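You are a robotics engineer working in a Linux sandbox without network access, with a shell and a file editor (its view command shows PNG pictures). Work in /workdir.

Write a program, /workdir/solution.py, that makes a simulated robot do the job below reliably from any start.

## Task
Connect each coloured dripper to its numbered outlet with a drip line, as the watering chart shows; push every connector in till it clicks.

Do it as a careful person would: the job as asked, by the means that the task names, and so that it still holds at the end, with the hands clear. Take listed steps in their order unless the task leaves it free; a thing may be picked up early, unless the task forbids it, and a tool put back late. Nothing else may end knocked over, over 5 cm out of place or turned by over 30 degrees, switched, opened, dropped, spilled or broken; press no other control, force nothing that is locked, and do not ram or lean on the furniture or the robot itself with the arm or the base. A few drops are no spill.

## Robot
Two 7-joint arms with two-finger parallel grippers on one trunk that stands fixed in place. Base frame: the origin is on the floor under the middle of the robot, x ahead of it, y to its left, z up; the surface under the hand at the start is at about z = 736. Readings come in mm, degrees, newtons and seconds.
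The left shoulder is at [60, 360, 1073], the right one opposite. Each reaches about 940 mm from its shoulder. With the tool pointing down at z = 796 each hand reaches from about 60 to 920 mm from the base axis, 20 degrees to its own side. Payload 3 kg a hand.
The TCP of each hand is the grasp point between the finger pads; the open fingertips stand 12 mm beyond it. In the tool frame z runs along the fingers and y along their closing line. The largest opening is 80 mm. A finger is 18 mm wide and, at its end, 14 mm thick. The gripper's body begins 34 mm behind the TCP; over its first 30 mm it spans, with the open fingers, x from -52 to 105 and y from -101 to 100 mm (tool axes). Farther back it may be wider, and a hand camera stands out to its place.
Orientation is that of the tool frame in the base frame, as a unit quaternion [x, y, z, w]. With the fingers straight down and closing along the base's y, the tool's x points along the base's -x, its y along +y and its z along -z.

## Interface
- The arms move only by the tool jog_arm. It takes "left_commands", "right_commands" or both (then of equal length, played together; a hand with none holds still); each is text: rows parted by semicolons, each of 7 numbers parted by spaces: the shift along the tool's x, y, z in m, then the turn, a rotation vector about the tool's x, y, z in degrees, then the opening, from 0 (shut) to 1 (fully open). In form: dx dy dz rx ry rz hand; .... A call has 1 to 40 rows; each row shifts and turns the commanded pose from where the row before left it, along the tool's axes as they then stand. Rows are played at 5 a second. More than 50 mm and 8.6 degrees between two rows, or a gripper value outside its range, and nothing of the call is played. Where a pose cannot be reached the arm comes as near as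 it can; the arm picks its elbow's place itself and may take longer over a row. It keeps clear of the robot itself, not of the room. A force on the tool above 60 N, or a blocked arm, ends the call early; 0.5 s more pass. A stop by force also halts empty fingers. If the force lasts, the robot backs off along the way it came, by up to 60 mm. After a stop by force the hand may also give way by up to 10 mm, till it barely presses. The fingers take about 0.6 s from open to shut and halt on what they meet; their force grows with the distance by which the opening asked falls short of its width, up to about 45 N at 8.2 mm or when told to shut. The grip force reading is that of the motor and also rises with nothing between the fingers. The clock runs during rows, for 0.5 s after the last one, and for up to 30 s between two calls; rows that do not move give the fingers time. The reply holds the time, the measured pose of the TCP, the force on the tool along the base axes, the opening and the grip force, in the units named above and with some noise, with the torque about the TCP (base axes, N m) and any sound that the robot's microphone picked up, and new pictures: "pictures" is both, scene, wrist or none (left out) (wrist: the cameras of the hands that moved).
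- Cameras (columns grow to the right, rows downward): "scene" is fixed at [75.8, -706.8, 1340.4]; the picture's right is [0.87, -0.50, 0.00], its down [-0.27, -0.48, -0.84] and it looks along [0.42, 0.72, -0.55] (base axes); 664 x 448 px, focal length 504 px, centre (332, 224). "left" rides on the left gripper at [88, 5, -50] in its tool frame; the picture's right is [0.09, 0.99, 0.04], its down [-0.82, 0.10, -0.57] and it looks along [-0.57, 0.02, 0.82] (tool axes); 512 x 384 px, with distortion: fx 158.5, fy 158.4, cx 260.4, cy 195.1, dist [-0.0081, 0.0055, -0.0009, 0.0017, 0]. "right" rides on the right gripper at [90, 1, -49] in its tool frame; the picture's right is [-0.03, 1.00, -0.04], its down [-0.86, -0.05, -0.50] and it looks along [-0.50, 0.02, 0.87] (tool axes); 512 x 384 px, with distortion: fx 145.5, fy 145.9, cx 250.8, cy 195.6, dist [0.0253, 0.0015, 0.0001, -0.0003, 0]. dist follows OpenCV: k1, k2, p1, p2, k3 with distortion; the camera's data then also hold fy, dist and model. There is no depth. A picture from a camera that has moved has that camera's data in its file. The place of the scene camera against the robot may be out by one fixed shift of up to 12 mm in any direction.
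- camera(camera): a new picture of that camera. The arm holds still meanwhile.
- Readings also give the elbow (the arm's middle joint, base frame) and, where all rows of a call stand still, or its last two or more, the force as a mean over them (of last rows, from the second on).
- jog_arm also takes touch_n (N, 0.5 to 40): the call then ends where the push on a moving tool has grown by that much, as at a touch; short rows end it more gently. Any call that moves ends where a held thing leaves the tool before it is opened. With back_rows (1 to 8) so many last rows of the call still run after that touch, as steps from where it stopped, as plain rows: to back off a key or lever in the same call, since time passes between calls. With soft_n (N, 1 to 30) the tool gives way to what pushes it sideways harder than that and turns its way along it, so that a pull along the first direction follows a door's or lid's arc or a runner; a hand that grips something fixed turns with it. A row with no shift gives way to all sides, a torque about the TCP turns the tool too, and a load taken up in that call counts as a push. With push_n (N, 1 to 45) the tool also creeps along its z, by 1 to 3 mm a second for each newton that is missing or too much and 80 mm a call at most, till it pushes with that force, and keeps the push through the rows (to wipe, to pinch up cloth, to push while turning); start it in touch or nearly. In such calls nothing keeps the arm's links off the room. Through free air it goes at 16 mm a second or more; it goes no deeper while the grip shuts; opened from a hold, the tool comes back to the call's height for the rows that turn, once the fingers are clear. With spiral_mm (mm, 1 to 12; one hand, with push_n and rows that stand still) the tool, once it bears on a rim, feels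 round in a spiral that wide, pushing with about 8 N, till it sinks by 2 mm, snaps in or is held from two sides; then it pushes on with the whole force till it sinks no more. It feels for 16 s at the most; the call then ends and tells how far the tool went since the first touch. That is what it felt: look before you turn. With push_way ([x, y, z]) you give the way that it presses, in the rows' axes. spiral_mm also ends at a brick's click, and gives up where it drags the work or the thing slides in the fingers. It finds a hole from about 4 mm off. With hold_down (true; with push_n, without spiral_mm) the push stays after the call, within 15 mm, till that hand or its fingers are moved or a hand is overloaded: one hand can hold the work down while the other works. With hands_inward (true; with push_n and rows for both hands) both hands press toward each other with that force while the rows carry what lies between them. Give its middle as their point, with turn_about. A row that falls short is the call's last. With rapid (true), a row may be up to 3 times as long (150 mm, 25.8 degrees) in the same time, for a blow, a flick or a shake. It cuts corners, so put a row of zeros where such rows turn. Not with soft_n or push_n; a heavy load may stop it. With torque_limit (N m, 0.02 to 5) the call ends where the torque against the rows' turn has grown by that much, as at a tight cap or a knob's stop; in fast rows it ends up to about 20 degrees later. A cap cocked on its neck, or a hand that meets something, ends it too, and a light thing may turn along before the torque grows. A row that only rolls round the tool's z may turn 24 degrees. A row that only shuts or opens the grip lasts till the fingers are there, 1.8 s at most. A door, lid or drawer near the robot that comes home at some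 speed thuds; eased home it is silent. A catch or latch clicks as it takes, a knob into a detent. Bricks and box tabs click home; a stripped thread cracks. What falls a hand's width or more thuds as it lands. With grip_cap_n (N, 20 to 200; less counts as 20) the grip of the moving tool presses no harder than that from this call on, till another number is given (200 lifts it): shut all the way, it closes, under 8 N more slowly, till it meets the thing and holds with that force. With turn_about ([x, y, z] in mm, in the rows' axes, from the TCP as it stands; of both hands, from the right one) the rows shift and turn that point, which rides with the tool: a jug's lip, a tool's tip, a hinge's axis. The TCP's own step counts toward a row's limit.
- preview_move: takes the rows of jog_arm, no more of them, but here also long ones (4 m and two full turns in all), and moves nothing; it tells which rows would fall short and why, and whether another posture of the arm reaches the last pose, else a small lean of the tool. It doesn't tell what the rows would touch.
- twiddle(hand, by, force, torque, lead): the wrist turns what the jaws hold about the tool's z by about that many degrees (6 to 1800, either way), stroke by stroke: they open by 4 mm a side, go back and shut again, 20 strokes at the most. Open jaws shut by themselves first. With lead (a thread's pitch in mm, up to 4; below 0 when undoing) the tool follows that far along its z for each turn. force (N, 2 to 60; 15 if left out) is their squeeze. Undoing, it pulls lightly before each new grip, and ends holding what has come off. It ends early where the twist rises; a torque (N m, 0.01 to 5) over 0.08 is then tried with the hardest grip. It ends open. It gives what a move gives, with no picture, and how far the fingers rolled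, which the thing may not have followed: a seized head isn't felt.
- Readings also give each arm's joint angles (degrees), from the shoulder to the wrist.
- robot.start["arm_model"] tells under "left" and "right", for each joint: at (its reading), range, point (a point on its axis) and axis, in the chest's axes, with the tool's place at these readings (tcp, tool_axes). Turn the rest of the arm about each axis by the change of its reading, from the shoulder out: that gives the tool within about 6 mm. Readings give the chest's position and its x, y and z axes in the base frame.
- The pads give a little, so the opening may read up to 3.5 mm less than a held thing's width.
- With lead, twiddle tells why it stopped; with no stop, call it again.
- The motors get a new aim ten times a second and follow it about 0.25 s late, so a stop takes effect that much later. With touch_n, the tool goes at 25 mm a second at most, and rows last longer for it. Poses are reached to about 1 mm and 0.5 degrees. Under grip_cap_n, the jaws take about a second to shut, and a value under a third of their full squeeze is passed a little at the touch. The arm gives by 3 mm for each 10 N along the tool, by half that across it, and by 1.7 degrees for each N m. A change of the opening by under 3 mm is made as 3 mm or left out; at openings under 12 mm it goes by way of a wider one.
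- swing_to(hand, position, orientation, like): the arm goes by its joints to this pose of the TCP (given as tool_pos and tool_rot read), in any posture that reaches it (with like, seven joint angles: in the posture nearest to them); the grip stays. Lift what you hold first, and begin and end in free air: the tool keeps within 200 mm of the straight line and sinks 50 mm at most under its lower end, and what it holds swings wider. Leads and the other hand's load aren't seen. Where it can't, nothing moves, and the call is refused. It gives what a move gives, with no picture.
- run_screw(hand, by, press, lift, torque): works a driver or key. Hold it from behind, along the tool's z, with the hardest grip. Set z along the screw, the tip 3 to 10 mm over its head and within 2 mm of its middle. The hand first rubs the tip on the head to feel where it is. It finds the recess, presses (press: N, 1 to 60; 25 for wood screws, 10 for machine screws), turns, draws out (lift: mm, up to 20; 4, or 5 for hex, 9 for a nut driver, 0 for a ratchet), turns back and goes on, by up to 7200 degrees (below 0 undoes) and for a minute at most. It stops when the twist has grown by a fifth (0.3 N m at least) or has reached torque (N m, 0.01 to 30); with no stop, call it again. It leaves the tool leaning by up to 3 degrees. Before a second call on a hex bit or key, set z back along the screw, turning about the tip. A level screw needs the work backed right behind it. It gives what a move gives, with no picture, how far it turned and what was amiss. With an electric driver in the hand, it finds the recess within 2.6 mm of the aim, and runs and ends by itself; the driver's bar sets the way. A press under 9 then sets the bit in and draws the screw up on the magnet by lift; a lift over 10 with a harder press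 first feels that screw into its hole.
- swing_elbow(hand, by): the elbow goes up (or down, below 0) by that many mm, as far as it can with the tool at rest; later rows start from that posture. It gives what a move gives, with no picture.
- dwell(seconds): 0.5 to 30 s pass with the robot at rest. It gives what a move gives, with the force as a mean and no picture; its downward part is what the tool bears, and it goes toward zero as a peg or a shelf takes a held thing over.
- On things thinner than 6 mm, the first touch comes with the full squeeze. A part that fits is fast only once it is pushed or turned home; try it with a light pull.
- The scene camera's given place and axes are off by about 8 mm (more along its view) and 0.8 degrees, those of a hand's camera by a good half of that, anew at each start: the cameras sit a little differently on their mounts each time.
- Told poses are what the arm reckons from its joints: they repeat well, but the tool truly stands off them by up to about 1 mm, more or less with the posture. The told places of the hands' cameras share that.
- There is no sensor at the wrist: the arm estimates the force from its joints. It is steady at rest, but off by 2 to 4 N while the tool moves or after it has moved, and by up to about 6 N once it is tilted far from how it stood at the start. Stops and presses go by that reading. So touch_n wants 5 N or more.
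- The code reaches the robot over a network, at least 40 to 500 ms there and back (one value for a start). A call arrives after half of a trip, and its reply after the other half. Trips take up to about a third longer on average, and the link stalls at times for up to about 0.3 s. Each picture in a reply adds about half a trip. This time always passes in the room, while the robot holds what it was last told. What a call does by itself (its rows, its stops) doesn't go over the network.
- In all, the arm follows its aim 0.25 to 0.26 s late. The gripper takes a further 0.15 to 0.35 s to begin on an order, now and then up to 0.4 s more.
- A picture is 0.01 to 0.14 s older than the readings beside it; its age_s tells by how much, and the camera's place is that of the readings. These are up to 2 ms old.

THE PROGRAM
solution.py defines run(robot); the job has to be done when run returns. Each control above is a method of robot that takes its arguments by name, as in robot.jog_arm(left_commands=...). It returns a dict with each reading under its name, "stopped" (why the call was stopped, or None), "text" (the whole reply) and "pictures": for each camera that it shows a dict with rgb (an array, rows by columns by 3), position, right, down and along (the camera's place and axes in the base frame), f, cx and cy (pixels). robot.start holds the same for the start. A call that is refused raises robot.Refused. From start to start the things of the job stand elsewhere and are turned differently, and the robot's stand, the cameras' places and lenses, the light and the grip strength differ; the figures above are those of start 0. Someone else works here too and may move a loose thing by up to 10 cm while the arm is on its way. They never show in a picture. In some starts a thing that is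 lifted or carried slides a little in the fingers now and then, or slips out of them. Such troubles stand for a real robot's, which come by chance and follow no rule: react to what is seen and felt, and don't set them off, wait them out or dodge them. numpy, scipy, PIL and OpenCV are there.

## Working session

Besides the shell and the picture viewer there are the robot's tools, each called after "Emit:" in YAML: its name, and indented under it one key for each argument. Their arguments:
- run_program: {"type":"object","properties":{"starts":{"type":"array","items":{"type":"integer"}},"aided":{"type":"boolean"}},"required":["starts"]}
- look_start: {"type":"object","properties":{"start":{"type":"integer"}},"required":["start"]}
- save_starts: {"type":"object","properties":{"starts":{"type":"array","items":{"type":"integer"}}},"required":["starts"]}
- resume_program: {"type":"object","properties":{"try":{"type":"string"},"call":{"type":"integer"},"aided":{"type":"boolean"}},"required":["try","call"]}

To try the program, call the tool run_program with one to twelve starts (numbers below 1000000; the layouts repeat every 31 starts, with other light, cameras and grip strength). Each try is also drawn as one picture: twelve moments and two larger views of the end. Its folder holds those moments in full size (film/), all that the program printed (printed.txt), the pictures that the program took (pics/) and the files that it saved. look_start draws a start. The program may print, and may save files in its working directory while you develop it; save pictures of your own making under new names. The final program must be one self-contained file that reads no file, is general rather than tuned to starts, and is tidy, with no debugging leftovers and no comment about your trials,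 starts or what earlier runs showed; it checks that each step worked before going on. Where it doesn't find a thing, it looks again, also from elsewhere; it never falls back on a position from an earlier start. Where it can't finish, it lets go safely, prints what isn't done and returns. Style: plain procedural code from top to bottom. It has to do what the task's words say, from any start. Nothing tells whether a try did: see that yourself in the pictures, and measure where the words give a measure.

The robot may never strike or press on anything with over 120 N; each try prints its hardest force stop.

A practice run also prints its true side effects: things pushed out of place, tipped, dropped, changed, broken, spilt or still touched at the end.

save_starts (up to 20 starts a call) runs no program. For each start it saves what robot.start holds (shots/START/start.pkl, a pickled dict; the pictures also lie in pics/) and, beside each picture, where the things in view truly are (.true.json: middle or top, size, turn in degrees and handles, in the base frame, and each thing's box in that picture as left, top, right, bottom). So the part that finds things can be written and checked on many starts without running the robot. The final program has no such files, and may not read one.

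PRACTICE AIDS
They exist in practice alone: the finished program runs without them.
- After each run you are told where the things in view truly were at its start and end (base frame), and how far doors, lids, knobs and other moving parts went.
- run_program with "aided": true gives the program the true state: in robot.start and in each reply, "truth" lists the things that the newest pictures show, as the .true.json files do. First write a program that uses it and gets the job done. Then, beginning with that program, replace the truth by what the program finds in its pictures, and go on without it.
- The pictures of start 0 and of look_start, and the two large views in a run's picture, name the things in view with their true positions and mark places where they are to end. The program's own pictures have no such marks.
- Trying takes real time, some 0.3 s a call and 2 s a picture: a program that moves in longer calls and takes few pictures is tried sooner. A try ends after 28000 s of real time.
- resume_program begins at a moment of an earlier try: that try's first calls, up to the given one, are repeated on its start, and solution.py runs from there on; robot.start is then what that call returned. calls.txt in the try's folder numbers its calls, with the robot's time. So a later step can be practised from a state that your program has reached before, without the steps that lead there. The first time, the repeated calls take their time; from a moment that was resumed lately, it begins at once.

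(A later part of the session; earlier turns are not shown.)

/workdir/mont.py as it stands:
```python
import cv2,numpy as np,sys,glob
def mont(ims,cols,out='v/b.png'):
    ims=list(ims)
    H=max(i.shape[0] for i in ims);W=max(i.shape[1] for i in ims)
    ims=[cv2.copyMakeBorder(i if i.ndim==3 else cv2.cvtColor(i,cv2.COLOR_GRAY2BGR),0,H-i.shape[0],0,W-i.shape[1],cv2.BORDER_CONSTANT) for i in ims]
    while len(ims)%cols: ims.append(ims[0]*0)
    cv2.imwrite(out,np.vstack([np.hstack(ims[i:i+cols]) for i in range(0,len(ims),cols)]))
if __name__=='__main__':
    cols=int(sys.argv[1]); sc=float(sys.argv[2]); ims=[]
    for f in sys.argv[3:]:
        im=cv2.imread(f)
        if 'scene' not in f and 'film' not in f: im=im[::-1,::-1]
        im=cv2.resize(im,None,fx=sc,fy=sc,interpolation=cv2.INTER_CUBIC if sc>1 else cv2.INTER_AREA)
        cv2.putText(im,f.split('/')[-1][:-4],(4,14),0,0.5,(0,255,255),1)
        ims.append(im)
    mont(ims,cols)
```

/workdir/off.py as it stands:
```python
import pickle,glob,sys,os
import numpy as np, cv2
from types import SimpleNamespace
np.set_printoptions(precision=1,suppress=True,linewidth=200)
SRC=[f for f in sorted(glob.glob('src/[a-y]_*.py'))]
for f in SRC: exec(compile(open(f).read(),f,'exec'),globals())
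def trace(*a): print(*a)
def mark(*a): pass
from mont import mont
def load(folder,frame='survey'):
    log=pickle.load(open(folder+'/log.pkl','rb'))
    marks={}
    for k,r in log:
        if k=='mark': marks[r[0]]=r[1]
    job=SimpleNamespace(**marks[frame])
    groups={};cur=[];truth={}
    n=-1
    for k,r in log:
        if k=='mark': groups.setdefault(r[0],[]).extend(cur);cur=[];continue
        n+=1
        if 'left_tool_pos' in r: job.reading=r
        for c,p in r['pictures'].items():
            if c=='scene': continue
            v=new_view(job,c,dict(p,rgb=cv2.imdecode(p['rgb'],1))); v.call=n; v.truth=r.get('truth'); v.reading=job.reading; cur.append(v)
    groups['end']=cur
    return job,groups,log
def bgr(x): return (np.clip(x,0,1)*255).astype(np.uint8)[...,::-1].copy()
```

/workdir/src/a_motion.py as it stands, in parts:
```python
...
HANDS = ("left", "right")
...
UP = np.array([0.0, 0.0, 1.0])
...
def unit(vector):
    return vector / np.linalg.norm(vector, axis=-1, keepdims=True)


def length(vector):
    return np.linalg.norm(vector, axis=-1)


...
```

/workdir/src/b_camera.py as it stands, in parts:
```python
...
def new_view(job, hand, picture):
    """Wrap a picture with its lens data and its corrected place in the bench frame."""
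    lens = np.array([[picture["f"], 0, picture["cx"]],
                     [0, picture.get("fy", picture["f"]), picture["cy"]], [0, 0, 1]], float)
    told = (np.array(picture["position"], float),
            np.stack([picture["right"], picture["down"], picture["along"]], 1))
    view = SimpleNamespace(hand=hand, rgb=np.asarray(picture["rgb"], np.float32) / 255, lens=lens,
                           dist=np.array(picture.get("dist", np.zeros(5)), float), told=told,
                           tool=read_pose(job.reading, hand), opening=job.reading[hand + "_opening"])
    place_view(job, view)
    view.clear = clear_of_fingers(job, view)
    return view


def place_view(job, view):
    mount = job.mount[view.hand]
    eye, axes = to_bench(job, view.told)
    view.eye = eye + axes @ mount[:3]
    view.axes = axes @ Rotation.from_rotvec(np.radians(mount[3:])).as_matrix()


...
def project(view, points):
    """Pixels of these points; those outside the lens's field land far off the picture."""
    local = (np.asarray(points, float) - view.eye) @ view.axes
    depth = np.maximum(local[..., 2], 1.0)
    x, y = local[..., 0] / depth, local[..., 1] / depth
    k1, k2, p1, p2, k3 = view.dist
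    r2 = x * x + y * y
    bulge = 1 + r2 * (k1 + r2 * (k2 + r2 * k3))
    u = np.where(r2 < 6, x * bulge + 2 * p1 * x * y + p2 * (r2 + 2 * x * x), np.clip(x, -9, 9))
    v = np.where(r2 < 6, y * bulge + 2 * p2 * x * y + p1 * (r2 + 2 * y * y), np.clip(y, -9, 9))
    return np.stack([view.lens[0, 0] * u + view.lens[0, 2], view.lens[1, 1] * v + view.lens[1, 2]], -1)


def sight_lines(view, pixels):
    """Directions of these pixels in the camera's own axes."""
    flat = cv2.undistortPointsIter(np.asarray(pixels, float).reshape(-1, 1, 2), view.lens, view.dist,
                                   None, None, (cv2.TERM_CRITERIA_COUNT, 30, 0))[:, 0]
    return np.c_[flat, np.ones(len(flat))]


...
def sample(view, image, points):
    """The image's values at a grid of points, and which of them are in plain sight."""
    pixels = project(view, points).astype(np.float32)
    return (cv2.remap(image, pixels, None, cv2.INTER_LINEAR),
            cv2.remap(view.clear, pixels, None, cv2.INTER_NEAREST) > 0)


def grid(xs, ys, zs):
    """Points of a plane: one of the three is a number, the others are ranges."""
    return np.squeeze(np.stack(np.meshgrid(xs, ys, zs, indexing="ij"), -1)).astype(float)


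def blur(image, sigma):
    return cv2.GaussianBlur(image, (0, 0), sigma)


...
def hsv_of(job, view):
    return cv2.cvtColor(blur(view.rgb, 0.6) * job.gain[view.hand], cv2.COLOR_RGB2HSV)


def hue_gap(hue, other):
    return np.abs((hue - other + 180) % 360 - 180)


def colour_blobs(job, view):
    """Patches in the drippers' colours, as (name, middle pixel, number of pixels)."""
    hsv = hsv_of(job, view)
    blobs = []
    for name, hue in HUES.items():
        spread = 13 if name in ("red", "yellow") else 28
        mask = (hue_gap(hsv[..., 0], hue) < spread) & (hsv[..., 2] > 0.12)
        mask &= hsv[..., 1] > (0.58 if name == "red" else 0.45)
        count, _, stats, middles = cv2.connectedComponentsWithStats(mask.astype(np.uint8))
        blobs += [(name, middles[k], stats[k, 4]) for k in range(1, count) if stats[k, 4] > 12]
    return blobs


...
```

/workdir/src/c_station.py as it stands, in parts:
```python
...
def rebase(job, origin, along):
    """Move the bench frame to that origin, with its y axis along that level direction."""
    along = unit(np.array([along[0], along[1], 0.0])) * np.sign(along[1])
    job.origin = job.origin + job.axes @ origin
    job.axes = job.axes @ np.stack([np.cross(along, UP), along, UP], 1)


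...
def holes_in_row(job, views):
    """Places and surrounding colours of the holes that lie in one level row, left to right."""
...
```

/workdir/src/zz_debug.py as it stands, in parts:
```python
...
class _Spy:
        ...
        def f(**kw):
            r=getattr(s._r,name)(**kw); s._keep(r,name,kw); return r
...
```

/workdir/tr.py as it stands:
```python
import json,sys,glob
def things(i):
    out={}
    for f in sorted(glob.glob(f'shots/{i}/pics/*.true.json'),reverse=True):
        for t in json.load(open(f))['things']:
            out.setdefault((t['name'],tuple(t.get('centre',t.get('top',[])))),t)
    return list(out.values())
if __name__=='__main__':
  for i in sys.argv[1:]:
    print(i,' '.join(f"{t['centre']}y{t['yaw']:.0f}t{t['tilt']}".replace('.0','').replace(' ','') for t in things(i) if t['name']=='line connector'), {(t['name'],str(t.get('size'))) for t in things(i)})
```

View /workdir/v/b.png

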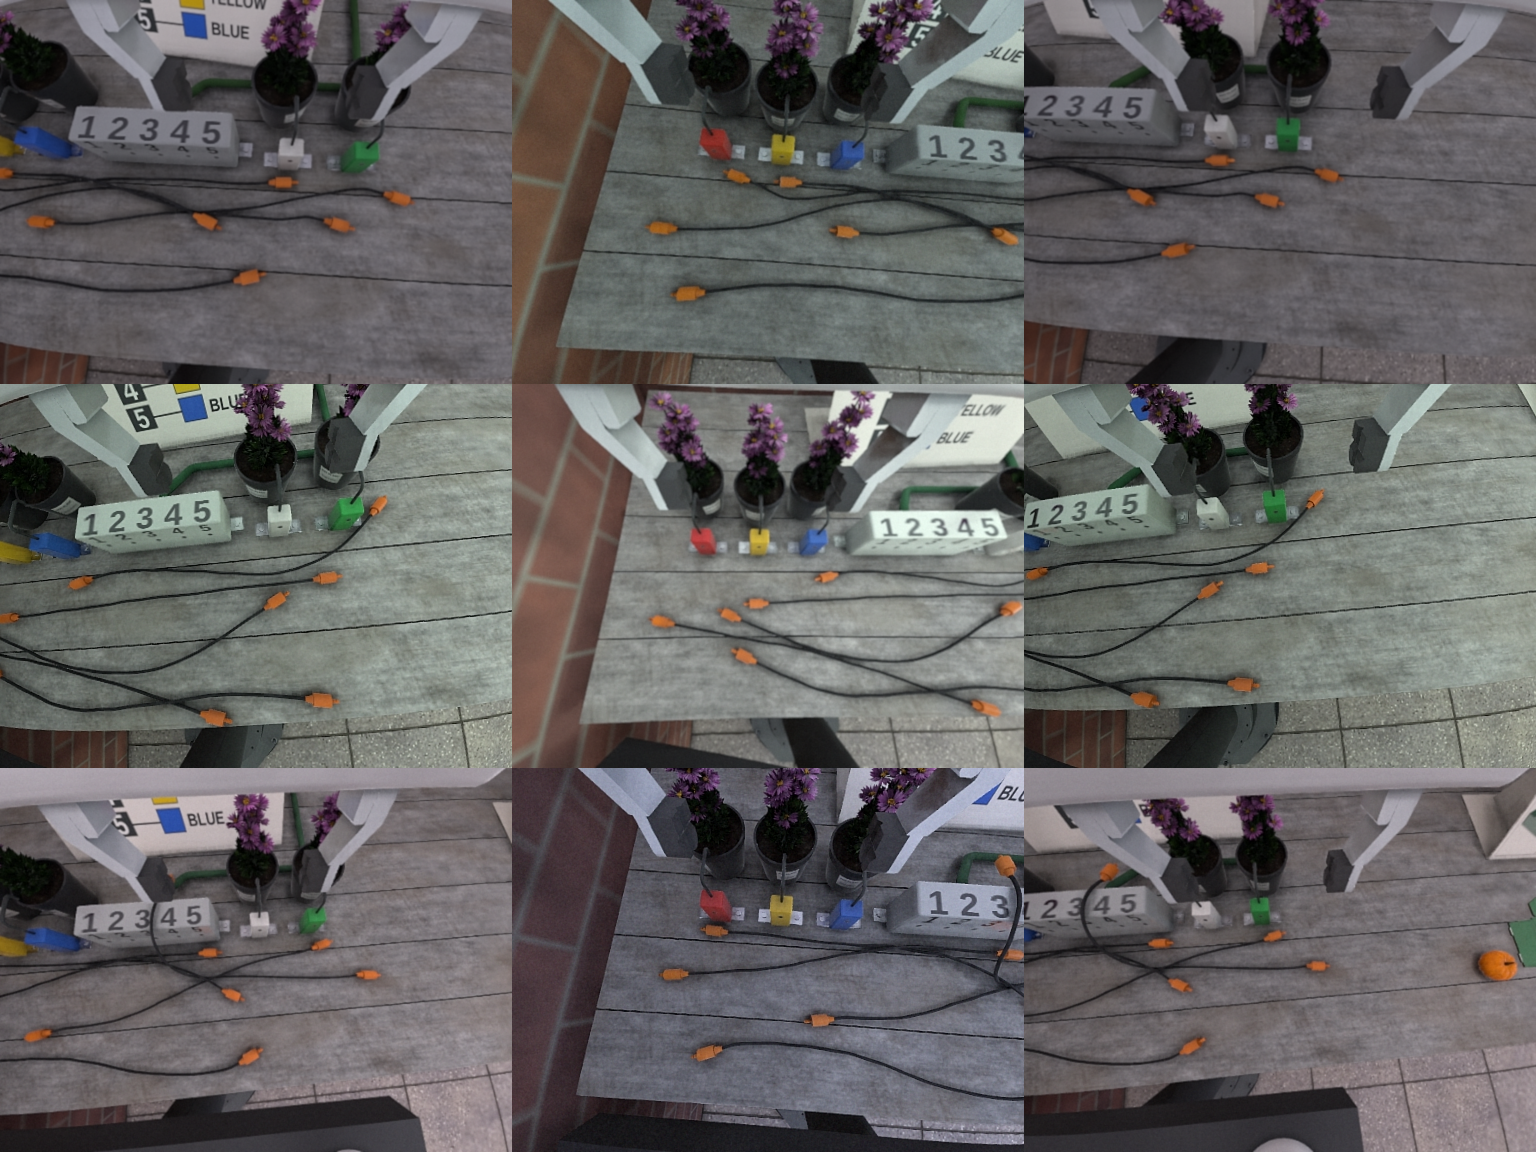

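```bash
cd /workdir && cat > t2.py <<'EOF'
import pickle,numpy as np
from tr import things
np.set_printoptions(precision=0,suppress=True,linewidth=200)
F=pickle.load(open('frames.pkl','rb'))
k=list(F)[0]; print(type(F),len(F),k,F[k])
print({t['name'] for i in F for t in things(i)})
EOF
python3 t2.py; python3 mont.py 3 0.75 shots/{1,6,12,15,20,25}/pics/000_scene.png
```

```text
<class 'dict'> 33 0 (array([599., -39.]), array([1., 0.]), array([-0.,  1.]))
{'drip line', 'potted aster', 'line connector'}
```

View /workdir/v/b.png

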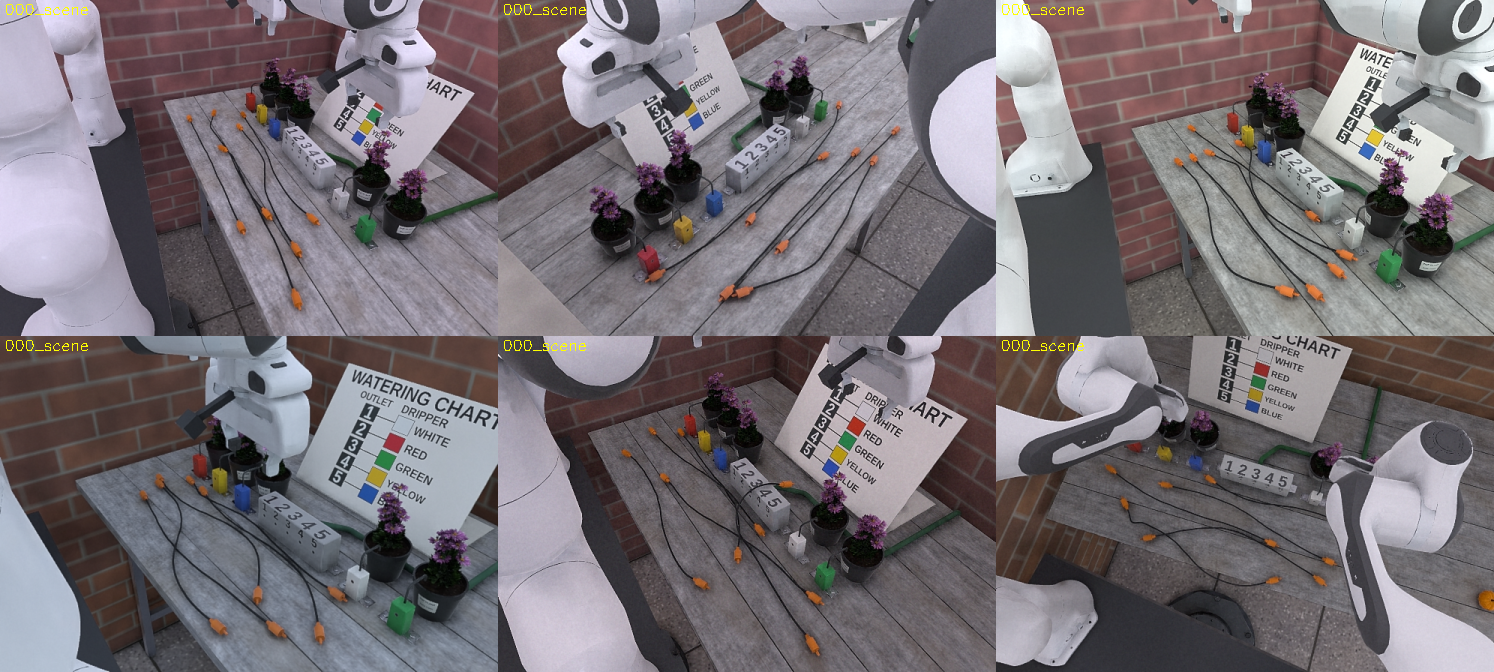

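```bash
cd /workdir && cat >> off.py <<'EOF'
def load9(s):
    job,g,log=load(f'runs/009_start{s}')
    holes=holes_in_row(job,g['ports'])
    row=[h[0] for h in holes]
    rebase(job,row[-5]*[1,1,0],row[0]-row[-1])
    for k in g:
        for v in g[k]: place_view(job,v)
    return job,g,log
def true_conns(job,truths):
    out={}
    for tr in truths:
        lines=[t for t in tr or [] if t['name']=='drip line']
        for t in tr or []:
            if t['name']=='line connector':
                c=np.array(t['centre']); a=None
                best=[np.array(k) for l in lines for k in l.get('corners',[]) if 17<length(np.array(k)-c)<24]
                y=np.radians(t['yaw']+90); a=np.array([np.cos(y),np.sin(y),0.])
                out[tuple(c)]=((c-job.origin)@job.axes,a@job.axes,t['tilt'])
    return list(out.values())
EOF
cat > t1.py <<'EOF'
from off import *
ims=[]
for s in (4,5,8,9,13,19,20,5000):
    job,g,log=load9(s)
    P=grid(np.arange(250,-350,-2),np.arange(-200,-950,-2),0)
    v=[v for v in g['survey'] if v.hand=='right'][-1]
    im,ok=sample(v,v.rgb,P); im=bgr(im)
    for y in (-400,-600,-700,-800): cv2.line(im,((-200-y)//2,0),((-200-y)//2,300),(0,255,255),1)
    ims.append(im); print(s,job.origin,np.degrees(np.arctan2(job.axes[1,0],job.axes[0,0])).round(1))
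mont(ims,4)
EOF
python3 t1.py
```

```text
4 [520.1  -7.9 744.8] 5.2
5 [554.2 -43.1 738.9] -2.1
8 [641.6 -69.2 747.3] -13.9
9 [705.6 -57.6 734.7] -9.6
13 [571.4  36.1 736.7] 9.9
19 [560.2  92.9 734.9] 11.0
20 [497.1 -68.4 737.4] 0.7
5000 [705.3 -57.7 734.7] -9.5
```

View /workdir/v/b.png

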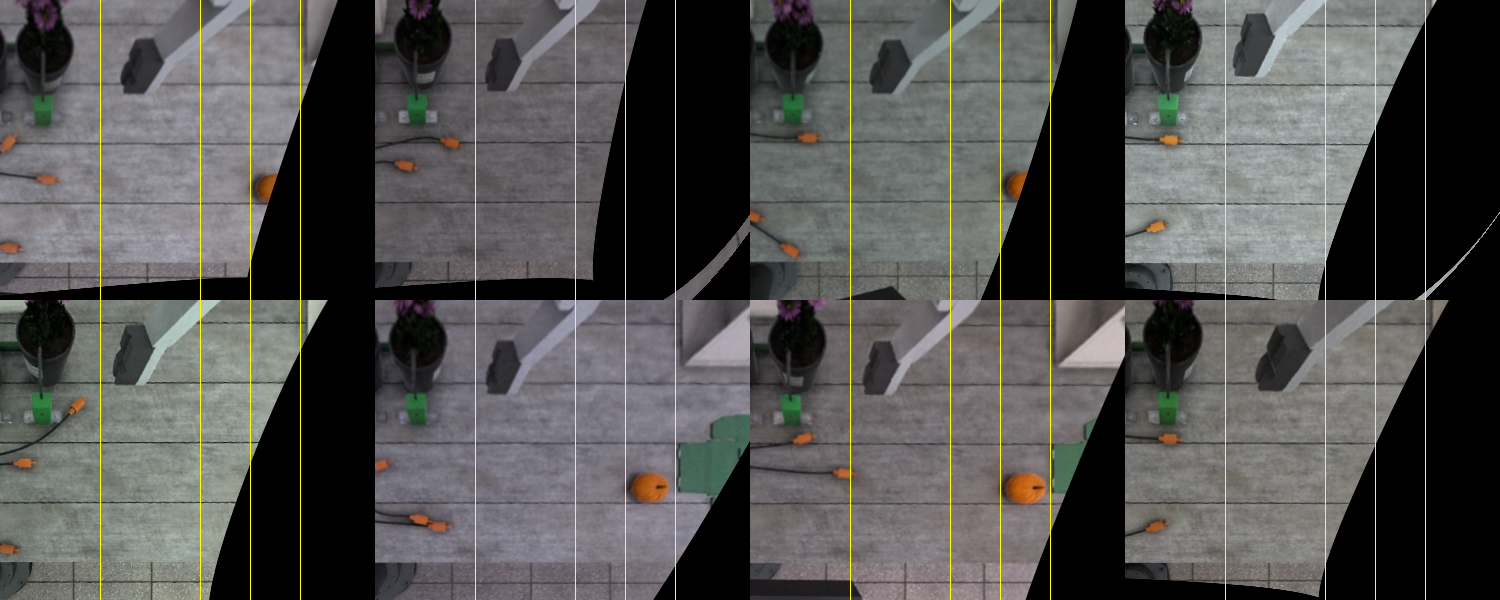

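```bash
cd /workdir && python3 - <<'EOF'
s=open('src/b_camera.py').read()
s=s.replace('''    u = np.where(r2 < 6, x * bulge + 2 * p1 * x * y + p2 * (r2 + 2 * x * x), np.clip(x, -9, 9))
    v = np.where(r2 < 6, y * bulge + 2 * p2 * x * y + p1 * (r2 + 2 * y * y), np.clip(y, -9, 9))
''','''    u = np.where(r2 < view.field, x * bulge + 2 * p1 * x * y + p2 * (r2 + 2 * x * x), np.clip(2 * x, -9, 9))
    v = np.where(r2 < view.field, y * bulge + 2 * p2 * x * y + p1 * (r2 + 2 * y * y), np.clip(2 * y, -9, 9))
''')
s=s.replace('''    place_view(job, view)
    view.clear =''','''    height, width = view.rgb.shape[:2]
    corners = sight_lines(view, list(itertools.product((0, width), (0, height))))
    view.field = min(length(corners[:, :2]).max() ** 2, 6)
    place_view(job, view)
    view.clear =''')
open('src/b_camera.py','w').write(s)
EOF
cat > t1.py <<'EOF'
from off import *
for s in (4,5,8,9,13,19,20,5000):
    job,g,log=load9(s)
    for h in HANDS:
        out=[]
        for name,P in (('conn',grid(np.arange(-250,-40,1.5),np.arange(-400,450,1.5),8)),('red',grid(0,385+np.arange(-10,10,1),np.arange(10,58,1))),('yel',grid(0,285+np.arange(-10,10,1),np.arange(10,58,1))),('brick',grid(np.arange(-200,100,5),560,np.arange(10,200,5)))):
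            px=[]
            for v in g['calib']+g['ports']+g['survey']:
                if v.hand!=h: continue
                c,ok=sample(v,blur(v.rgb,0.6)*job.gain[h],P); c=cv2.cvtColor(c,cv2.COLOR_RGB2HSV)[ok]
                px.append(c[(c[:,1]>(0.55 if name!='brick' else 0.2))&(c[:,2]>0.15)])
            px=np.concatenate(px)
            if len(px): out.append(f"{name} h{np.percentile((px[:,0]+180)%360-180,[5,50,95]).round(0)} s{np.median(px[:,1]):.2f} v{np.median(px[:,2]):.2f}".replace('. ',' ').replace('.]',']'))
        print(s,h[0],' | '.join(out), round([v for v in g['calib'] if v.hand==h][0].field,1))
EOF
python3 t1.py
```

```text
4 l conn h[23 25 27] s0.67 v0.69 | red h[0 1 2] s0.68 v0.45 | yel h[46 47 48] s0.78 v0.51 | brick h[25 28 32] s0.36 v0.39 2.9
4 r conn h[21 22 24] s0.63 v0.59 | red h[-4 -3  0] s0.61 v0.27 | yel h[40 44 45] s0.69 v0.39 | brick h[21 25 28] s0.34 v0.31 4.3
5 l conn h[24 26 28] s0.73 v0.58 | red h[3 4 5] s0.74 v0.38 | yel h[46 48 49] s0.86 v0.44 | brick h[14 18 24] s0.43 v0.38 3.0
5 r conn h[22 25 26] s0.73 v0.55 | red h[1 2 2] s0.65 v0.41 | yel h[44 47 48] s0.82 v0.43 | brick h[10 15 25] s0.42 v0.36 3.1
8 l conn h[20 22 25] s0.72 v0.50 | red h[-1  1  3] s0.74 v0.30 | yel h[45 47 48] s0.84 v0.37 | brick h[24 29 35] s0.44 v0.21 4.2
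8 r conn h[20 22 24] s0.73 v0.54 | red h[-1  0  2] s0.68 v0.25 | yel h[39 45 47] s0.73 v0.37 | brick h[24 28 32] s0.41 v0.24 4.2
9 l conn h[27 29 31] s0.72 v0.63 | red h[2 3 4] s0.66 v0.40 | yel h[47 48 49] s0.72 v0.51 | brick h[ 6 10 14] s0.29 v0.37 3.0
9 r conn h[28 30 31] s0.73 v0.68 | red h[3 4 5] s0.59 v0.51 | yel h[46 48 49] s0.67 v0.50 | brick h[ 9 12 15] s0.30 v0.39 3.4
13 l conn h[21 23 25] s0.66 v0.75 | red h[-1 -0  1] s0.65 v0.50 | yel h[47 47 48] s0.74 v0.62 | brick h[ 6 11 15] s0.33 v0.42 4.0
13 r conn h[20 22 24] s0.71 v0.58 | red h[-3 -2  0] s0.62 v0.40 | yel h[43 46 47] s0.75 v0.40 | brick h[ 6 10 15] s0.38 v0.30 4.1
19 l conn h[23 24 26] s0.63 v0.75 | red h[1 2 3] s0.62 v0.42 | yel h[45 47 48] s0.71 v0.53 | brick h[ 2  6 10] s0.26 v0.38 2.8
19 r conn h[19 21 22] s0.67 v0.63 | red h[-4 -3 -2] s0.61 v0.41 | yel h[40 43 45] s0.75 v0.41 | brick h[-3  2  9] s0.29 v0.33 4.0
20 l conn h[23 25 27] s0.66 v0.60 | red h[-0  2  4] s0.68 v0.38 | yel h[45 47 48] s0.73 v0.48 | brick h[-8 -1  6] s0.26 v0.27 3.2
20 r conn h[22 24 25] s0.71 v0.62 | red h[-0  0  2] s0.62 v0.42 | yel h[43 46 47] s0.76 v0.44 | brick h[-4  0  5] s0.29 v0.27 4.2
5000 l conn h[24 26 28] s0.70 v0.59 | red h[-3 -2 -0] s0.64 v0.39 | yel h[44 45 46] s0.71 v0.49 | brick h[ 8 12 16] s0.29 v0.33 3.3
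5000 r conn h[21 24 25] s0.74 v0.54 | red h[-8 -6 -3] s0.61 v0.36 | yel h[40 43 44] s0.74 v0.43 | brick h[-2 10 14] s0.32 v0.28 4.0
```

```bash
cd /workdir && sed -i 's/(0.58 if name == "red" else 0.45)/(0.53 if name == "red" else 0.45)/' src/b_camera.py && cat > src/d_connectors.py <<'EOF'
# ---------------------------------------------------------------- seeing connectors

# Round parts along a connector's axis, as (from, to, radius): tail, body and tip; then its line.
CONNECTOR = ((-22.5, -12.5, 4.3), (-12.5, 12.5, 8.0), (12.5, 22.5, 2.5))
LINE_STUB = ((-34.0, -23.0, 2.0),)
RADIUS = 8.0


def direction(yaw, tilt=0.0):
    yaw, tilt = np.radians([yaw, tilt])
    return np.array([np.cos(yaw) * np.cos(tilt), np.sin(yaw) * np.cos(tilt), np.sin(tilt)])


def new_connector(centre, axis, match=1.0):
    return SimpleNamespace(centre=centre, axis=axis, match=match, tilt=np.degrees(np.arcsin(axis[2])),
                           yaw=np.degrees(np.arctan2(axis[1], axis[0])))


def orange_of(job, view):
    """How much of each pixel is connector orange, from 0 to 1."""
    if not hasattr(view, "orange"):
        hue, saturation, value = cv2.split(hsv_of(job, view))
        sure = (hue_gap(hue, 24) < 11) & (saturation > 0.5) & (value > 0.18)
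        chroma = saturation * value * (hue_gap(hue, 23) < 15)
        full = cv2.dilate(chroma * sure, np.ones((5, 5)))
        view.orange = np.clip((chroma / (full + 1e-6) - 0.15) / 0.65, 0, 1) * (full > 0)
    return view.orange


def patch_around(job, views, place, masked=True):
    """The pixels of these views around a place: their rays, sizes, orange and darkness."""
    columns = []
    for view in views:
        (u, v), depth = project(view, place), (place - view.eye) @ view.axes[:, 2]
        height, width = view.clear.shape
        if not (8 < u < width - 8 and 8 < v < height - 8 and depth > 30):
            continue
        size = depth / view.lens[0, 0]
        stride = max(int(1.2 / size), 1)
        half = int(40 * length(place - view.eye) / depth / size)
        rows, cols = np.mgrid[max(int(v) - half, 0):min(int(v) + half, height):stride,
                              max(int(u) - half, 0):min(int(u) + half, width):stride].reshape(2, -1)
        rays = unit(sight_lines(view, np.c_[cols, rows]) @ view.axes.T)
        near = length(np.cross(rays, place - view.eye)) < 38
        if masked:
            near &= view.clear[rows, cols] > 0
        if near.sum() > 100:
            rows, cols, rays = rows[near], cols[near], rays[near]
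            bright = view.rgb[rows, cols].max(1)
            dark = np.clip((0.8 - bright / np.percentile(bright, 60)) / 0.3, 0, 1)
            orange = orange_of(job, view)[rows, cols]
            columns.append((view.eye + 0 * rays, rays, np.full(len(rays), size), orange, dark * (1 - orange)))
    names = ("eyes", "rays", "size", "orange", "dark")
    return SimpleNamespace(**dict(zip(names, map(np.concatenate, zip(*columns))))) if columns else None


def silhouette(patch, centre, axis, parts=CONNECTOR, soft=0.45):
    """How much of each pixel these round parts would cover."""
    cos = patch.rays @ axis
    sin = np.sqrt(np.maximum(1 - cos ** 2, 1e-4))
    offset = patch.eyes - centre
    along = (offset @ axis - cos * np.einsum("ij,ij->i", offset, patch.rays)) / sin
    across = np.abs(np.einsum("ij,ij->i", offset, patch.rays @ np.cross(np.eye(3), axis))) / sin
    gap = np.inf
    for start, end, radius in parts:
        cap = np.abs(cos) * np.sqrt(np.maximum(radius ** 2 - across ** 2, 0))
        beyond = np.abs(along - (start + end) / 2 * sin) - (end - start) / 2 * sin - cap
        gap = np.minimum(gap, np.maximum(across - radius, beyond))
    return 0.5 - 0.5 * np.tanh(gap / (2 * soft * patch.size))


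def misfit(values, patch, others=0.0, soft=0.45):
    """Pixel by pixel, how far a connector at (x, y, z, yaw, tilt) is from what is seen."""
    centre, axis = values[:3], direction(*values[3:])
    drawn = np.maximum(silhouette(patch, centre, axis, soft=soft), others)
    line = silhouette(patch, centre, axis, LINE_STUB, soft)
    return np.r_[(drawn - patch.orange) * (1 - 0.7 * patch.dark), 0.7 * line * (1 - patch.dark) * (1 - others)]


def match_of(values, patch, others=0.0):
    """The share of a connector's outline, and of its close surroundings, that is as expected."""
    centre, axis = values[:3], direction(*values[3:])
    drawn = silhouette(patch, centre, axis)
    around = silhouette(patch, centre, axis, ((-24, 24, RADIUS + 3),))
    wrong = np.abs(np.maximum(drawn, others) - patch.orange) * (1 - 0.7 * patch.dark) * around
    return 1 - wrong.sum() / ((drawn * (1 - others)).sum() + 1e-6)


def fit_lying(patch, seeds, neighbours):
    """The connector that fits a patch best, beginning from each of the seeds."""
    def residuals(values, soft):
        return np.r_[misfit(values, patch, others, soft), 0.25 * (values[2] - RADIUS),
                     2 * min(values[2] - RADIUS + 1, 0), 0.12 * values[4]]

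    others = np.max([0 * patch.size] + [silhouette(patch, c.centre, c.axis) for c in neighbours], 0)
    best = min(seeds, key=lambda seed: length(residuals(seed, 0.9)))
    fits = []
    for values in (best, best + [0, 0, 0, 180, -2 * best[4]]):
        for soft in (1.0, 0.45):
            fit = least_squares(residuals, values, args=(soft,), x_scale=[1, 1, 1, 4, 4], ftol=2e-3, max_nfev=15)
            values = fit.x
        fits.append(fit)
    values = min(fits, key=lambda f: f.cost).x
    connector = new_connector(values[:3], direction(*values[3:]), match_of(values, patch, others))
    connector.sure = abs(fits[0].cost - fits[1].cost)
    return connector


def find_connectors(job, views, xs, ys):
    """The connectors that lie on the bench between these limits."""
    def beside(place, connectors):
        return [c for c in connectors if length(c.centre - place) < 70]

    points = grid(np.arange(*xs, 2.0), np.arange(*ys, 2.0), RADIUS + 2)
    seen = [sample(view, orange_of(job, view), points) for view in views]
    orange = sum(share * ok for share, ok in seen) / np.maximum(sum(ok for _, ok in seen), 1)
    found = []
    for _ in range(30):
        peaks = blur(orange, 2.5)
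        if peaks.max() < 0.45:
            break
        place = points[np.unravel_index(peaks.argmax(), peaks.shape)]
        reach = length(points - place)
        patch = patch_around(job, views, place) if orange[reach < 35].mean() < 0.6 else None
        orange[reach < (10 if patch else 45)] = 0
        if patch:
            seeds = [np.r_[place[:2] + shift, RADIUS, yaw, 0] for yaw in range(0, 360, 30)
                     for shift in ((0, 0), (6, 0), (-6, 0), (0, 6), (0, -6))]
            connector = fit_lying(patch, seeds, beside(place, found))
            if connector.match > 0.2:
                found.append(connector)
                along = np.clip((points - connector.centre) @ connector.axis, -9, 9)
                orange[length(points - connector.centre - along[..., None] * connector.axis) < 11] = 0
    for k, connector in enumerate(found):
        neighbours = beside(connector.centre, found[:k] + found[k + 1:])
        patch = patch_around(job, views, connector.centre) if neighbours else None
        if patch:
            found[k] = fit_lying(patch, [np.r_[connector.centre, connector.yaw, connector.tilt]], neighbours)
    return [connector for connector in found if connector.match > 0.45]


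EOF
cat >> off.py <<'EOF'
def draw_conn(v,cs,scale=1):
    im=bgr(v.rgb)
    if scale!=1: im=cv2.resize(im,None,fx=scale,fy=scale,interpolation=cv2.INTER_CUBIC)
    for c in cs:
        b=unit(np.cross(c.axis,UP)); u=np.cross(b,c.axis); a=np.linspace(0,2*np.pi,24)
        ring=np.cos(a)[:,None]*b+np.sin(a)[:,None]*u
        for (s0,s1,r),col in zip(CONNECTOR,((255,0,0),(255,255,0),(0,255,0))):
            p=project(v,np.r_[c.centre+s0*c.axis+r*ring,c.centre+s1*c.axis+r*ring])
            if np.abs(p).max()>900: continue
            h=cv2.convexHull((((p+0.5)*scale-0.5)*16).astype(np.int32))
            cv2.polylines(im,[h],True,col,1,cv2.LINE_AA,4)
    return im
def crop_conn(v,c,size=160,cs=None,mm=45):
    p=project(v,c.centre); d=(c.centre-v.eye)@v.axes[:,2]; half=mm*v.lens[0,0]/d; sc=size/2/half
    im=draw_conn(v,cs or [c],sc); return cv2.getRectSubPix(im,(size,size),tuple(map(float,(p+.5)*sc)))[::-1,::-1].copy()
EOF
cat > t1.py <<'EOF'
from off import *
import time
E=[];ims=[]
for s in (4,5,8,9,13,19,20,5000):
    job,g,log=load9(s)
    views=g['survey']
    t=time.time()
    cs=find_connectors(job,views,(-300,110),(-660,510))
    T=true_conns(job,[v.truth for v in views])
    print(s,len(cs),len(T),round(time.time()-t,1),'match',np.array([c.match for c in cs])*100,'sure',np.array([c.sure for c in cs]).round())
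    for c in cs:
        t=min(T,key=lambda t:length(t[0]-c.centre))
        e=np.r_[c.centre-t[0],(c.yaw-np.degrees(np.arctan2(t[1][1],t[1][0]))+180)%360-180,abs(c.tilt)-(90-t[2])]
        E.append(e)
        if length(e[:3])>2.5 or abs(e[3])>8: print('   ',c.centre,e); ims.append(crop_conn(min(views,key=lambda v:length(v.eye-c.centre)),c,cs=cs))
E=np.array(E); print(np.median(E,0),np.percentile(np.abs(E),80,axis=0))
mont(ims[:27],9)
EOF
python3 t1.py
```

```text
4 10 10 1.2 match [88.2 88.4 87.3 87.6 86.4 90.4 88.2 86.5 85.7 85.8] sure [ 5. 15. 15. 10.  8.  7.  5.  7.  5.  6.]
    [-95.6 -67.8   6.7] [   0.2    0.8   -0.6 -163.7   -1.3]
    [-225.1  422.4    8. ] [   0.4   -0.9    1.8 -178.     4.5]
    [-107.9 -294.4    7. ] [ 1.7  1.9  0.7  1.4 10.1]
5 11 10 1.7 match [89.2 86.9 90.4 86.  89.6 88.7 89.1 86.6 87.9 89.  65.8] sure [19. 10. 10.  8. 12. 10. 11. 10.  8.  9.  4.]
    [-89.  -69.4   8.6] [ -0.3   0.8   0.5 -10.5   0.5]
    [ -22.7 -178.6    7.7] [  -1.     0.2    0.6 -179.5    1.2]
    [-30.8 271.5   9.8] [ -0.8   0.3   2.7 179.6   0.6]
    [-200.   400.1    9.8] [0.8 1.  2.7 0.  4.2]
    [ -81.9 -262.1    7. ] [ -0.3   0.9  -0.1 179.    0.7]
    [-27.3 355.2   8. ] [  0.7   0.8   0.9 179.4   2.8]
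    [-115.   453.8    9.7] [ 0.7  0.6  2.6 -0.3  6.8]
    [-288.2  463.5   21. ] [-87.4  64.5  13.8  93.2   1.4]
8 12 10 1.7 match [60.6 88.2 84.9 87.7 87.7 85.6 90.2 84.  88.1 84.9 86.2 58.7] sure [ 6. 17. 10. 16.  9.  8.  7.  8.  4.  5. 14.  2.]
    [-280.2  481.    18.8] [-26.7 111.8  11.1 -38.1   6.6]
    [-58.4 215.7   9.3] [-2.1 -1.4  1.6 -1.6  4.3]
    [-271.5  343.2   30.5] [-18.  -26.1  22.8  -4.9  31.4]
9 10 10 1.0 match [89.9 88.7 86.9 88.5 87.9 91.6 82.9 88.8 91.1 90.9] sure [ 9. 11.  6. 15.  7. 18.  3.  8. 12.  9.]
    [-197.5  258.8   10.2] [-0.2  0.4  2.9  1.1  5.4]
    [-81.8 399.9   9.7] [-0.8  0.3  2.4 -0.1  2. ]
    [-143.9  359.1    9.8] [-0.8  0.3  2.5 -0.3  4.3]
    [-125.5  -62.3    6.5] [ -0.4  -0.3  -0.8 -13.7  -1.2]
13 10 10 1.3 match [88.3 90.1 91.  88.8 88.8 88.8 88.1 91.3 89.2 62.7] sure [ 6. 24. 20.  8. 12. 11.  4.  6.  6.  3.]
    [-244.8 -216.3    7. ] [ -0.3   0.8  -0.3 178.5   1.9]
    [-183.8  311.1    7.6] [  -0.5   -1.1    0.3 -179.7    1.7]
    [  35.6 -353.1    6.7] [ 0.2 -0.7 -0.6 -9.3 10. ]
19 10 10 1.4 match [93.1 91.6 89.  83.8 92.9 90.6 89.8 89.2 86.  72.6] sure [23. 19.  7.  5. 17. 21.  8. 17.  4.  2.]
    [-96.8 238.4   7.6] [   0.4   -0.7    0.6 -179.5    3.6]
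    [-187.  -291.8    8.8] [  0.5   0.6   1.7 175.4   2.3]
20 9 10 0.9 match [87.3 92.  88.4 87.6 89.1 92.2 87.4 92.1 88.4] sure [11.  6. 10.  4.  5.  8.  7. 11.  7.]
    [ -97.1 -386.4    7.6] [  -0.1    0.     1.  -179.7    2.7]
5000 10 10 1.1 match [92.7 89.8 89.6 89.7 91.8 89.8 91.  88.5 91.4 90.8] sure [12. 10. 12.  9. 19.  7. 17.  4. 12.  8.]
    [-120.3  -57.9    9.1] [ -0.1   1.2   1.8 -12.7  -1.7]
    [-11.1 245.2  10.3] [-0.9 -1.2  3.  -2.1  1.5]
[-0.2  0.1  0.6 -0.2  2.5] [0.8 1.1 1.6 8.7 4.6]
```

View /workdir/v/b.png

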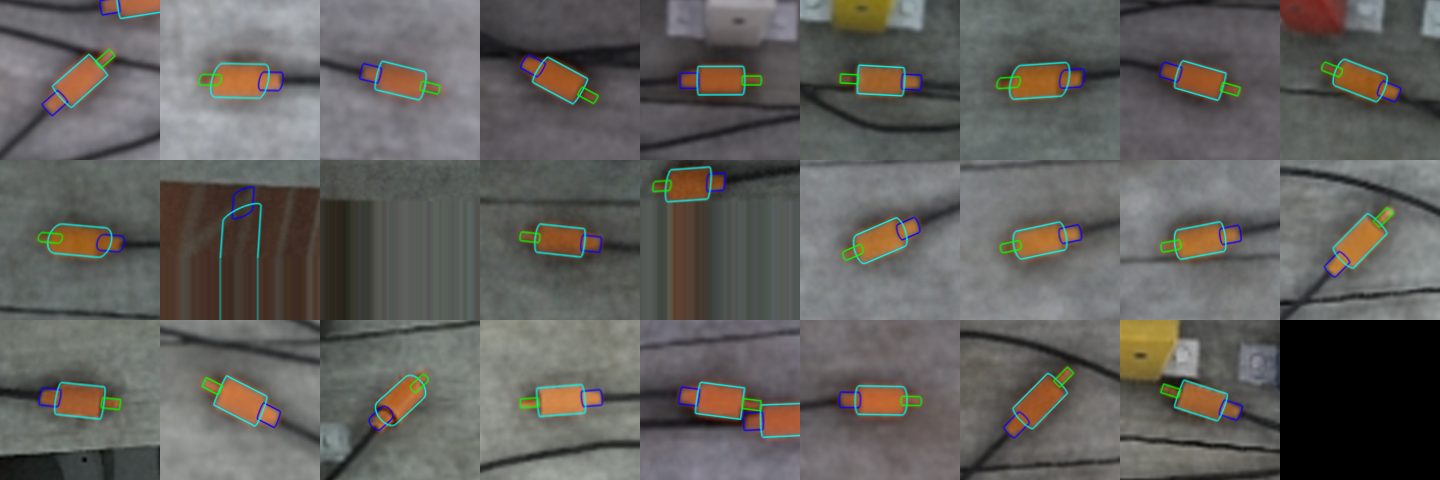

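```bash
cd /workdir && cat > t2.py <<'EOF'
import pickle,numpy as np
from tr import things
np.set_printoptions(precision=0,suppress=True,linewidth=200)
F=pickle.load(open('frames.pkl','rb'))
for i in F:
    if i in (31,32): continue
    o,ex,ey=F[i]; T=things(i)
    lines=[t for t in T if t['name']=='drip line']
    out=[]
    for t in T:
        if t['name']!='line connector': continue
        c=np.array(t['centre']); ks=[np.array(k) for l in lines for k in l.get('corners',[]) if 17<np.linalg.norm(np.array(k)-c)<24]
        p=((c[:2]-o)@ex,(c[:2]-o)@ey)
        yaw='?'
        if ks: a=(c-ks[0])[:2]; yaw=f"{np.degrees(np.arctan2(a@ey,a@ex)):.0f}"
        if p[1]<60: out.append((p[1],f"({p[0]:.0f},{p[1]:.0f},{yaw})"))
    print(i,' '.join(s for _,s in sorted(out,reverse=True)))
EOF
python3 t2.py; grep -n -i -B2 -A25 "def rake" exp/*.py | head -70; ls exp
```

```text
0 (-200,-181,-87) (-101,-210,-85) (-63,-296,-88) (-196,-307,-113) (-121,-378,-82)
1 (-163,-145,-85) (-238,-162,-93) (-68,-201,-79) (-149,-267,-93) (-207,-373,-102)
2 (-41,-105,-88) (-127,-152,-77) (-169,-167,-102) (-109,-234,-111) (-41,-264,-86)
3 (-32,-52,-94) (-95,-166,-92) (-235,-174,-86) (-84,-264,-92) (-191,-286,-106)
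5 (-87,-67,-114) (-160,-133,-75) (-21,-176,-86) (-82,-259,-103) (-39,-349,-106)
6 (-82,-134,-103) (-197,-203,-83) (-142,-203,-92) (-189,-361,-92) (2,-370,-68)
7 (-95,-73,-84) (-181,-100,-62) (-59,-201,-106) (-54,-293,-114) (-71,-380,-78)
8 (-237,-163,-105) (-105,-167,-94) (-183,-209,-108) (-249,-282,-123) (-29,-319,-90)
9 
10 (-143,-66,-55) (-85,-132,-96) (-213,-152,-76) (-91,-222,-110) (-172,-257,-90)
11 (-252,-95,-107) (-183,-212,-85) (-96,-241,-88) (-178,-299,-144) (-27,-333,-79)
12 (-10,-79,-82) (-19,-209,-61) (-174,-226,-53) (-62,-232,-79) (-130,-253,-79)
13 (-250,-64,-105) (-97,-164,-63) (-237,-211,-97) (-69,-245,-89) (43,-347,-45)
14 (-232,-133,-120) (-243,-209,-106) (-35,-225,-81) (-150,-273,-101) (-187,-322,-104)
15 (-131,-80,-129) (-232,-102,-83) (-9,-164,-86) (-155,-164,-84) (-101,-214,-127)
16 (-223,-67,-131) (-151,-112,-118) (-165,-180,-114) (-72,-300,-76) (-129,-360,-103)
19 (-155,-104,-93) (-219,-161,-93) (-75,-207,-72) (-183,-285,49) (-196,-320,-93)
21 (-29,-130,-101) (-153,-159,-89) (-217,-178,-93) (-56,-250,-67) (-221,-257,-87)
22 (-187,-11,-69) (-22,-178,-83) (-151,-227,-105) (-43,-253,-72) (-74,-349,-71)
23 (-197,-173,-91) (-190,-210,-141) (-30,-232,-88) (-73,-261,-116) (-162,-378,-94)
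24 (-246,-84,-95) (-96,-141,-90) (-37,-235,-103) (-197,-269,-90) (-172,-329,-119)
25 (-145,-97,-99) (-245,-131,-60) (-207,-258,-111) (-146,-270,-96) (-77,-387,-119)
26 (-34,-117,-95) (-251,-155,-98) (-51,-193,-60) (-119,-204,-63) (-170,-333,-89)
27 
29 (-307,-35,-156) (-21,-58,-87) (-248,-109,-82) (-43,-310,-85) (-139,-342,-102)
48 (-83,-145,-98) (-244,-149,-65) (-31,-240,-89) (-140,-278,-131) (-207,-285,-117)
51 (98,-22,-4) (-25,-81,-93) (-108,-121,-120) (-215,-144,-62) (-26,-300,-74) (-92,-378,-94)
62 (-203,-181,-93) (-105,-215,-90) (-207,-297,-123) (-64,-298,-88) (-116,-378,-74)
82 (100,-31,-6) (-18,-91,-93) (-104,-131,-117) (-205,-153,-59) (-21,-313,-77) (-88,-388,-96)
1000 (-110,-166,-91) (-236,-167,-101) (-187,-207,-105) (-247,-285,-119) (-32,-318,-93)
5000 (-115,-48,-49) (-32,-125,-108) (-142,-149,-123) (-200,-252,-70) (-31,-282,-93)
exp/e4.py-17-    r=move(robot,h,[([450,y,920],ori(0,-30))],g=80,pics='wrist',still=1)
exp/e4.py-18-    print('CON',[(c.astype(int).tolist(),round(a)) for c,a in conns(r)]); return conns(r)
exp/e4.py:19:def rake(robot,h,x,y,x1,g=0):
exp/e4.py-20-    R=ori(0,20)
exp/e4.py-21-    move(robot,h,[([x-30,y,820],R),([x,y,775],R)],g=g)
exp/e4.py-22-    move(robot,h,[([x,y,751.2],R)],step=3,touch_n=6)
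exp/e4.py-23-    move(robot,h,[([x1,y,751.2],R)],step=5,touch_n=10)
exp/e4.py-24-    move(robot,h,[([x1+8,y,753],R),([x1+8,y,810],R)],step=15)
exp/e4.py-25-def job(robot,h,c,yaw,pitch,dz,port,back=3):
exp/e4.py-26-    R=ori(yaw,pitch); p=np.array(c,float)-back*np.array([np.cos(np.radians(yaw)),np.sin(np.radians(yaw)),0])
exp/e4.py-27-    move(robot,h,[(p+[0,0,100],R),(p+[0,0,30],R)],g=30)
exp/e4.py-28-    move(robot,h,[(p+[0,0,dz],R)],step=4,touch_n=8)
exp/e4.py-29-    r=move(robot,h,[],g=0,still=2); rep(r,h,'grip')
exp/e4.py-30-    r=move(robot,h,[(p+[0,0,60],R)],step=20,pics='wrist'); rep(r,h,'lift')
exp/e4.py-31-    R=ori(0,pitch)
exp/e4.py-32-    move(robot,h,[([510,port,800],R),([574,port,776+dz],R)],step=20,turn=6)
exp/e4.py-33-    r=move(robot,h,[([574,port,776+dz],R)],pics='both',still=1); rep(r,h,'pre')
exp/e4.py-34-    r=note(robot.jog_arm(**{h+'_commands':txt([[0]*7]*10)},push_n=45,spiral_mm=4,push_way=list(R.T@[1,0,0]),pictures='both')); rep(r,h,'push')
exp/e4.py-35-    r=note(robot.jog_arm(**{h+'_commands':txt([[*(R.T@[-.001,0,0]),0,0,0,0]]*5+[[0]*7]*2)},touch_n=14)); rep(r,h,'pull')
exp/e4.py-36-    r=move(robot,h,[],g=28,still=2); rep(r,h,'open')
exp/e4.py-37-    r=move(robot,h,[([583,port,830],R),([520,port,900],R)])
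exp/e4.py-38-def run(robot):
exp/e4.py-39-    note(robot.start)
exp/e4.py-40-    A=abs(robot.start['left_tool_pos'][0]-654.6)<1
exp/e4.py-41-    try:
exp/e4.py-42-        move(robot,'left',[([450,300,1050],ori(0,-20))])
exp/e4.py-43-        top(robot,'right',-150)
exp/e4.py-44-        rake(robot,'right',560,-296 if A else -250,485)
base.py
e1.py
e2.py
e3.py
e4.py
```

```bash
cd /workdir && wc -l src/*.py && ls runs && sed -n 1,12p runs/008_start0/calls.txt | cut -c1-200; python3 - <<'EOF'
import pickle
log=pickle.load(open('/workdir/runs/009_start4/log.pkl','rb'))
r=[r for k,r in log if k=='reply'][3]
print(r.keys()); print(r['text'])
s=[r for k,r in log if k=='reply'][0]
print([ (j['range']) for j in s['arm_model']['left']['joints']] if 'joints' in s['arm_model']['left'] else s['arm_model']['left'])
EOF
```

```text
  131 src/a_motion.py
  181 src/b_camera.py
  201 src/c_station.py
  141 src/d_connectors.py
   21 src/z_collect.py
   35 src/zz_debug.py
  710 total
004_start20
005_start0
006_start0
007_start0
008_start0
008_start62
009_start13
009_start19
009_start20
009_start4
009_start5
009_start5000
009_start8
009_start9
1 1.6 s jog_arm
2 3.5 s jog_arm
3 6.0 s jog_arm
4 8.3 s jog_arm
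5 12.0 s jog_arm
6 13.7 s jog_arm
7 15.9 s jog_arm
8 18.4 s jog_arm
9 20.9 s jog_arm
10 22.3 s jog_arm
11 27.2 s jog_arm
12 28.9 s jog_arm
dict_keys(['stopped', 'text', 'time', 'left_tool_pos', 'left_tool_rot', 'left_wrist_force', 'left_moment', 'left_opening', 'left_gripper_force', 'left_joint angles', 'left_elbow', 'right_tool_pos', 'right_tool_rot', 'right_wrist_force', 'right_moment', 'right_opening', 'right_gripper_force', 'right_joint angles', 'right_elbow', "left joints allow a turn about the tool's z of", "right joints allow a turn about the tool's z of", 'chest position', 'chest axes', 'truth', 'pictures', 'call', 'who'])
time: 9.6
left_tool_pos: [364.7, 218.0, 904.9]
left_tool_rot: [-0.463, 0.87, -0.081, -0.151]
left_wrist_force: [1.0, -0.3, -2.0]
left_moment: [-0.06, 0.02, 0.17]
left_opening: 79.9
left_gripper_force: 0.2
left_joint angles: [8.6, -15.1, 11.0, 162.4, 33.5, 42.7, 48.2]
left_elbow: [54.0, 345.0, 1399.0]
right_tool_pos: [407.5, -198.5, 904.8]
right_tool_rot: [-0.463, 0.869, -0.081, -0.152]
right_wrist_force: [2.6, -0.5, 0.8]
right_moment: [0.16, 0.24, -0.11]
right_opening: 79.9
right_gripper_force: 0.0
right_joint angles: [17.3, -2.1, 11.1, 146.4, -10.8, 53.8, -20.0]
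right_elbow: [121.9, -324.0, 1392.1]
left joints allow a turn about the tool's z of: [320.0, -70.0]
right joints allow a turn about the tool's z of: [130.0, -180.0]
chest position: [0.0, -0.0, 1073.0]
chest axes: [[1.0, 0.0001, 0.0], [-0.0001, 1.0, 0.0001], [0.0, -0.0001, 1.0]]
{'at': [7.13, -10.88, 5.85, 138.49, 1.38, 52.45, 12.02], 'range': [[-164.0, 164.0], [-99.0, 99.0], [-164.0, 164.0], [6.0, 174.0], [-164.0, 164.0], [-33.0, 179.0], [-209.0, 119.0]], 'point': [[60.0, 360.0, 0.0], [60.0, 360.0, 0.0], [0.8, 367.4, 310.3], [79.7, 349.1, 325.8], [425.9, 273.2, 156.5], [425.9, 273.2, 156.5], [511.8, 254.9, 49.3]], 'axis': [[0.0, 0.0, -1.0], [0.1242, 0.9923, 0.0], [0.1873, -0.0234, -0.982], [0.2229, 0.9747, 0.0192], [-0.7743, 0.165, 0.6109], [0.2086, 0.978, 0.0002], [0.0017, -0.0006, 1.0]], 'slides': [False, False, False, False, False, False, False], 'tcp': [511.6, 255.0, -50.7], 'tool_axes': [[-1.0, 0.0004, 0.0017], [0.0004, 1.0, 0.0006], [-0.0017, 0.0006, -1.0]]}
```

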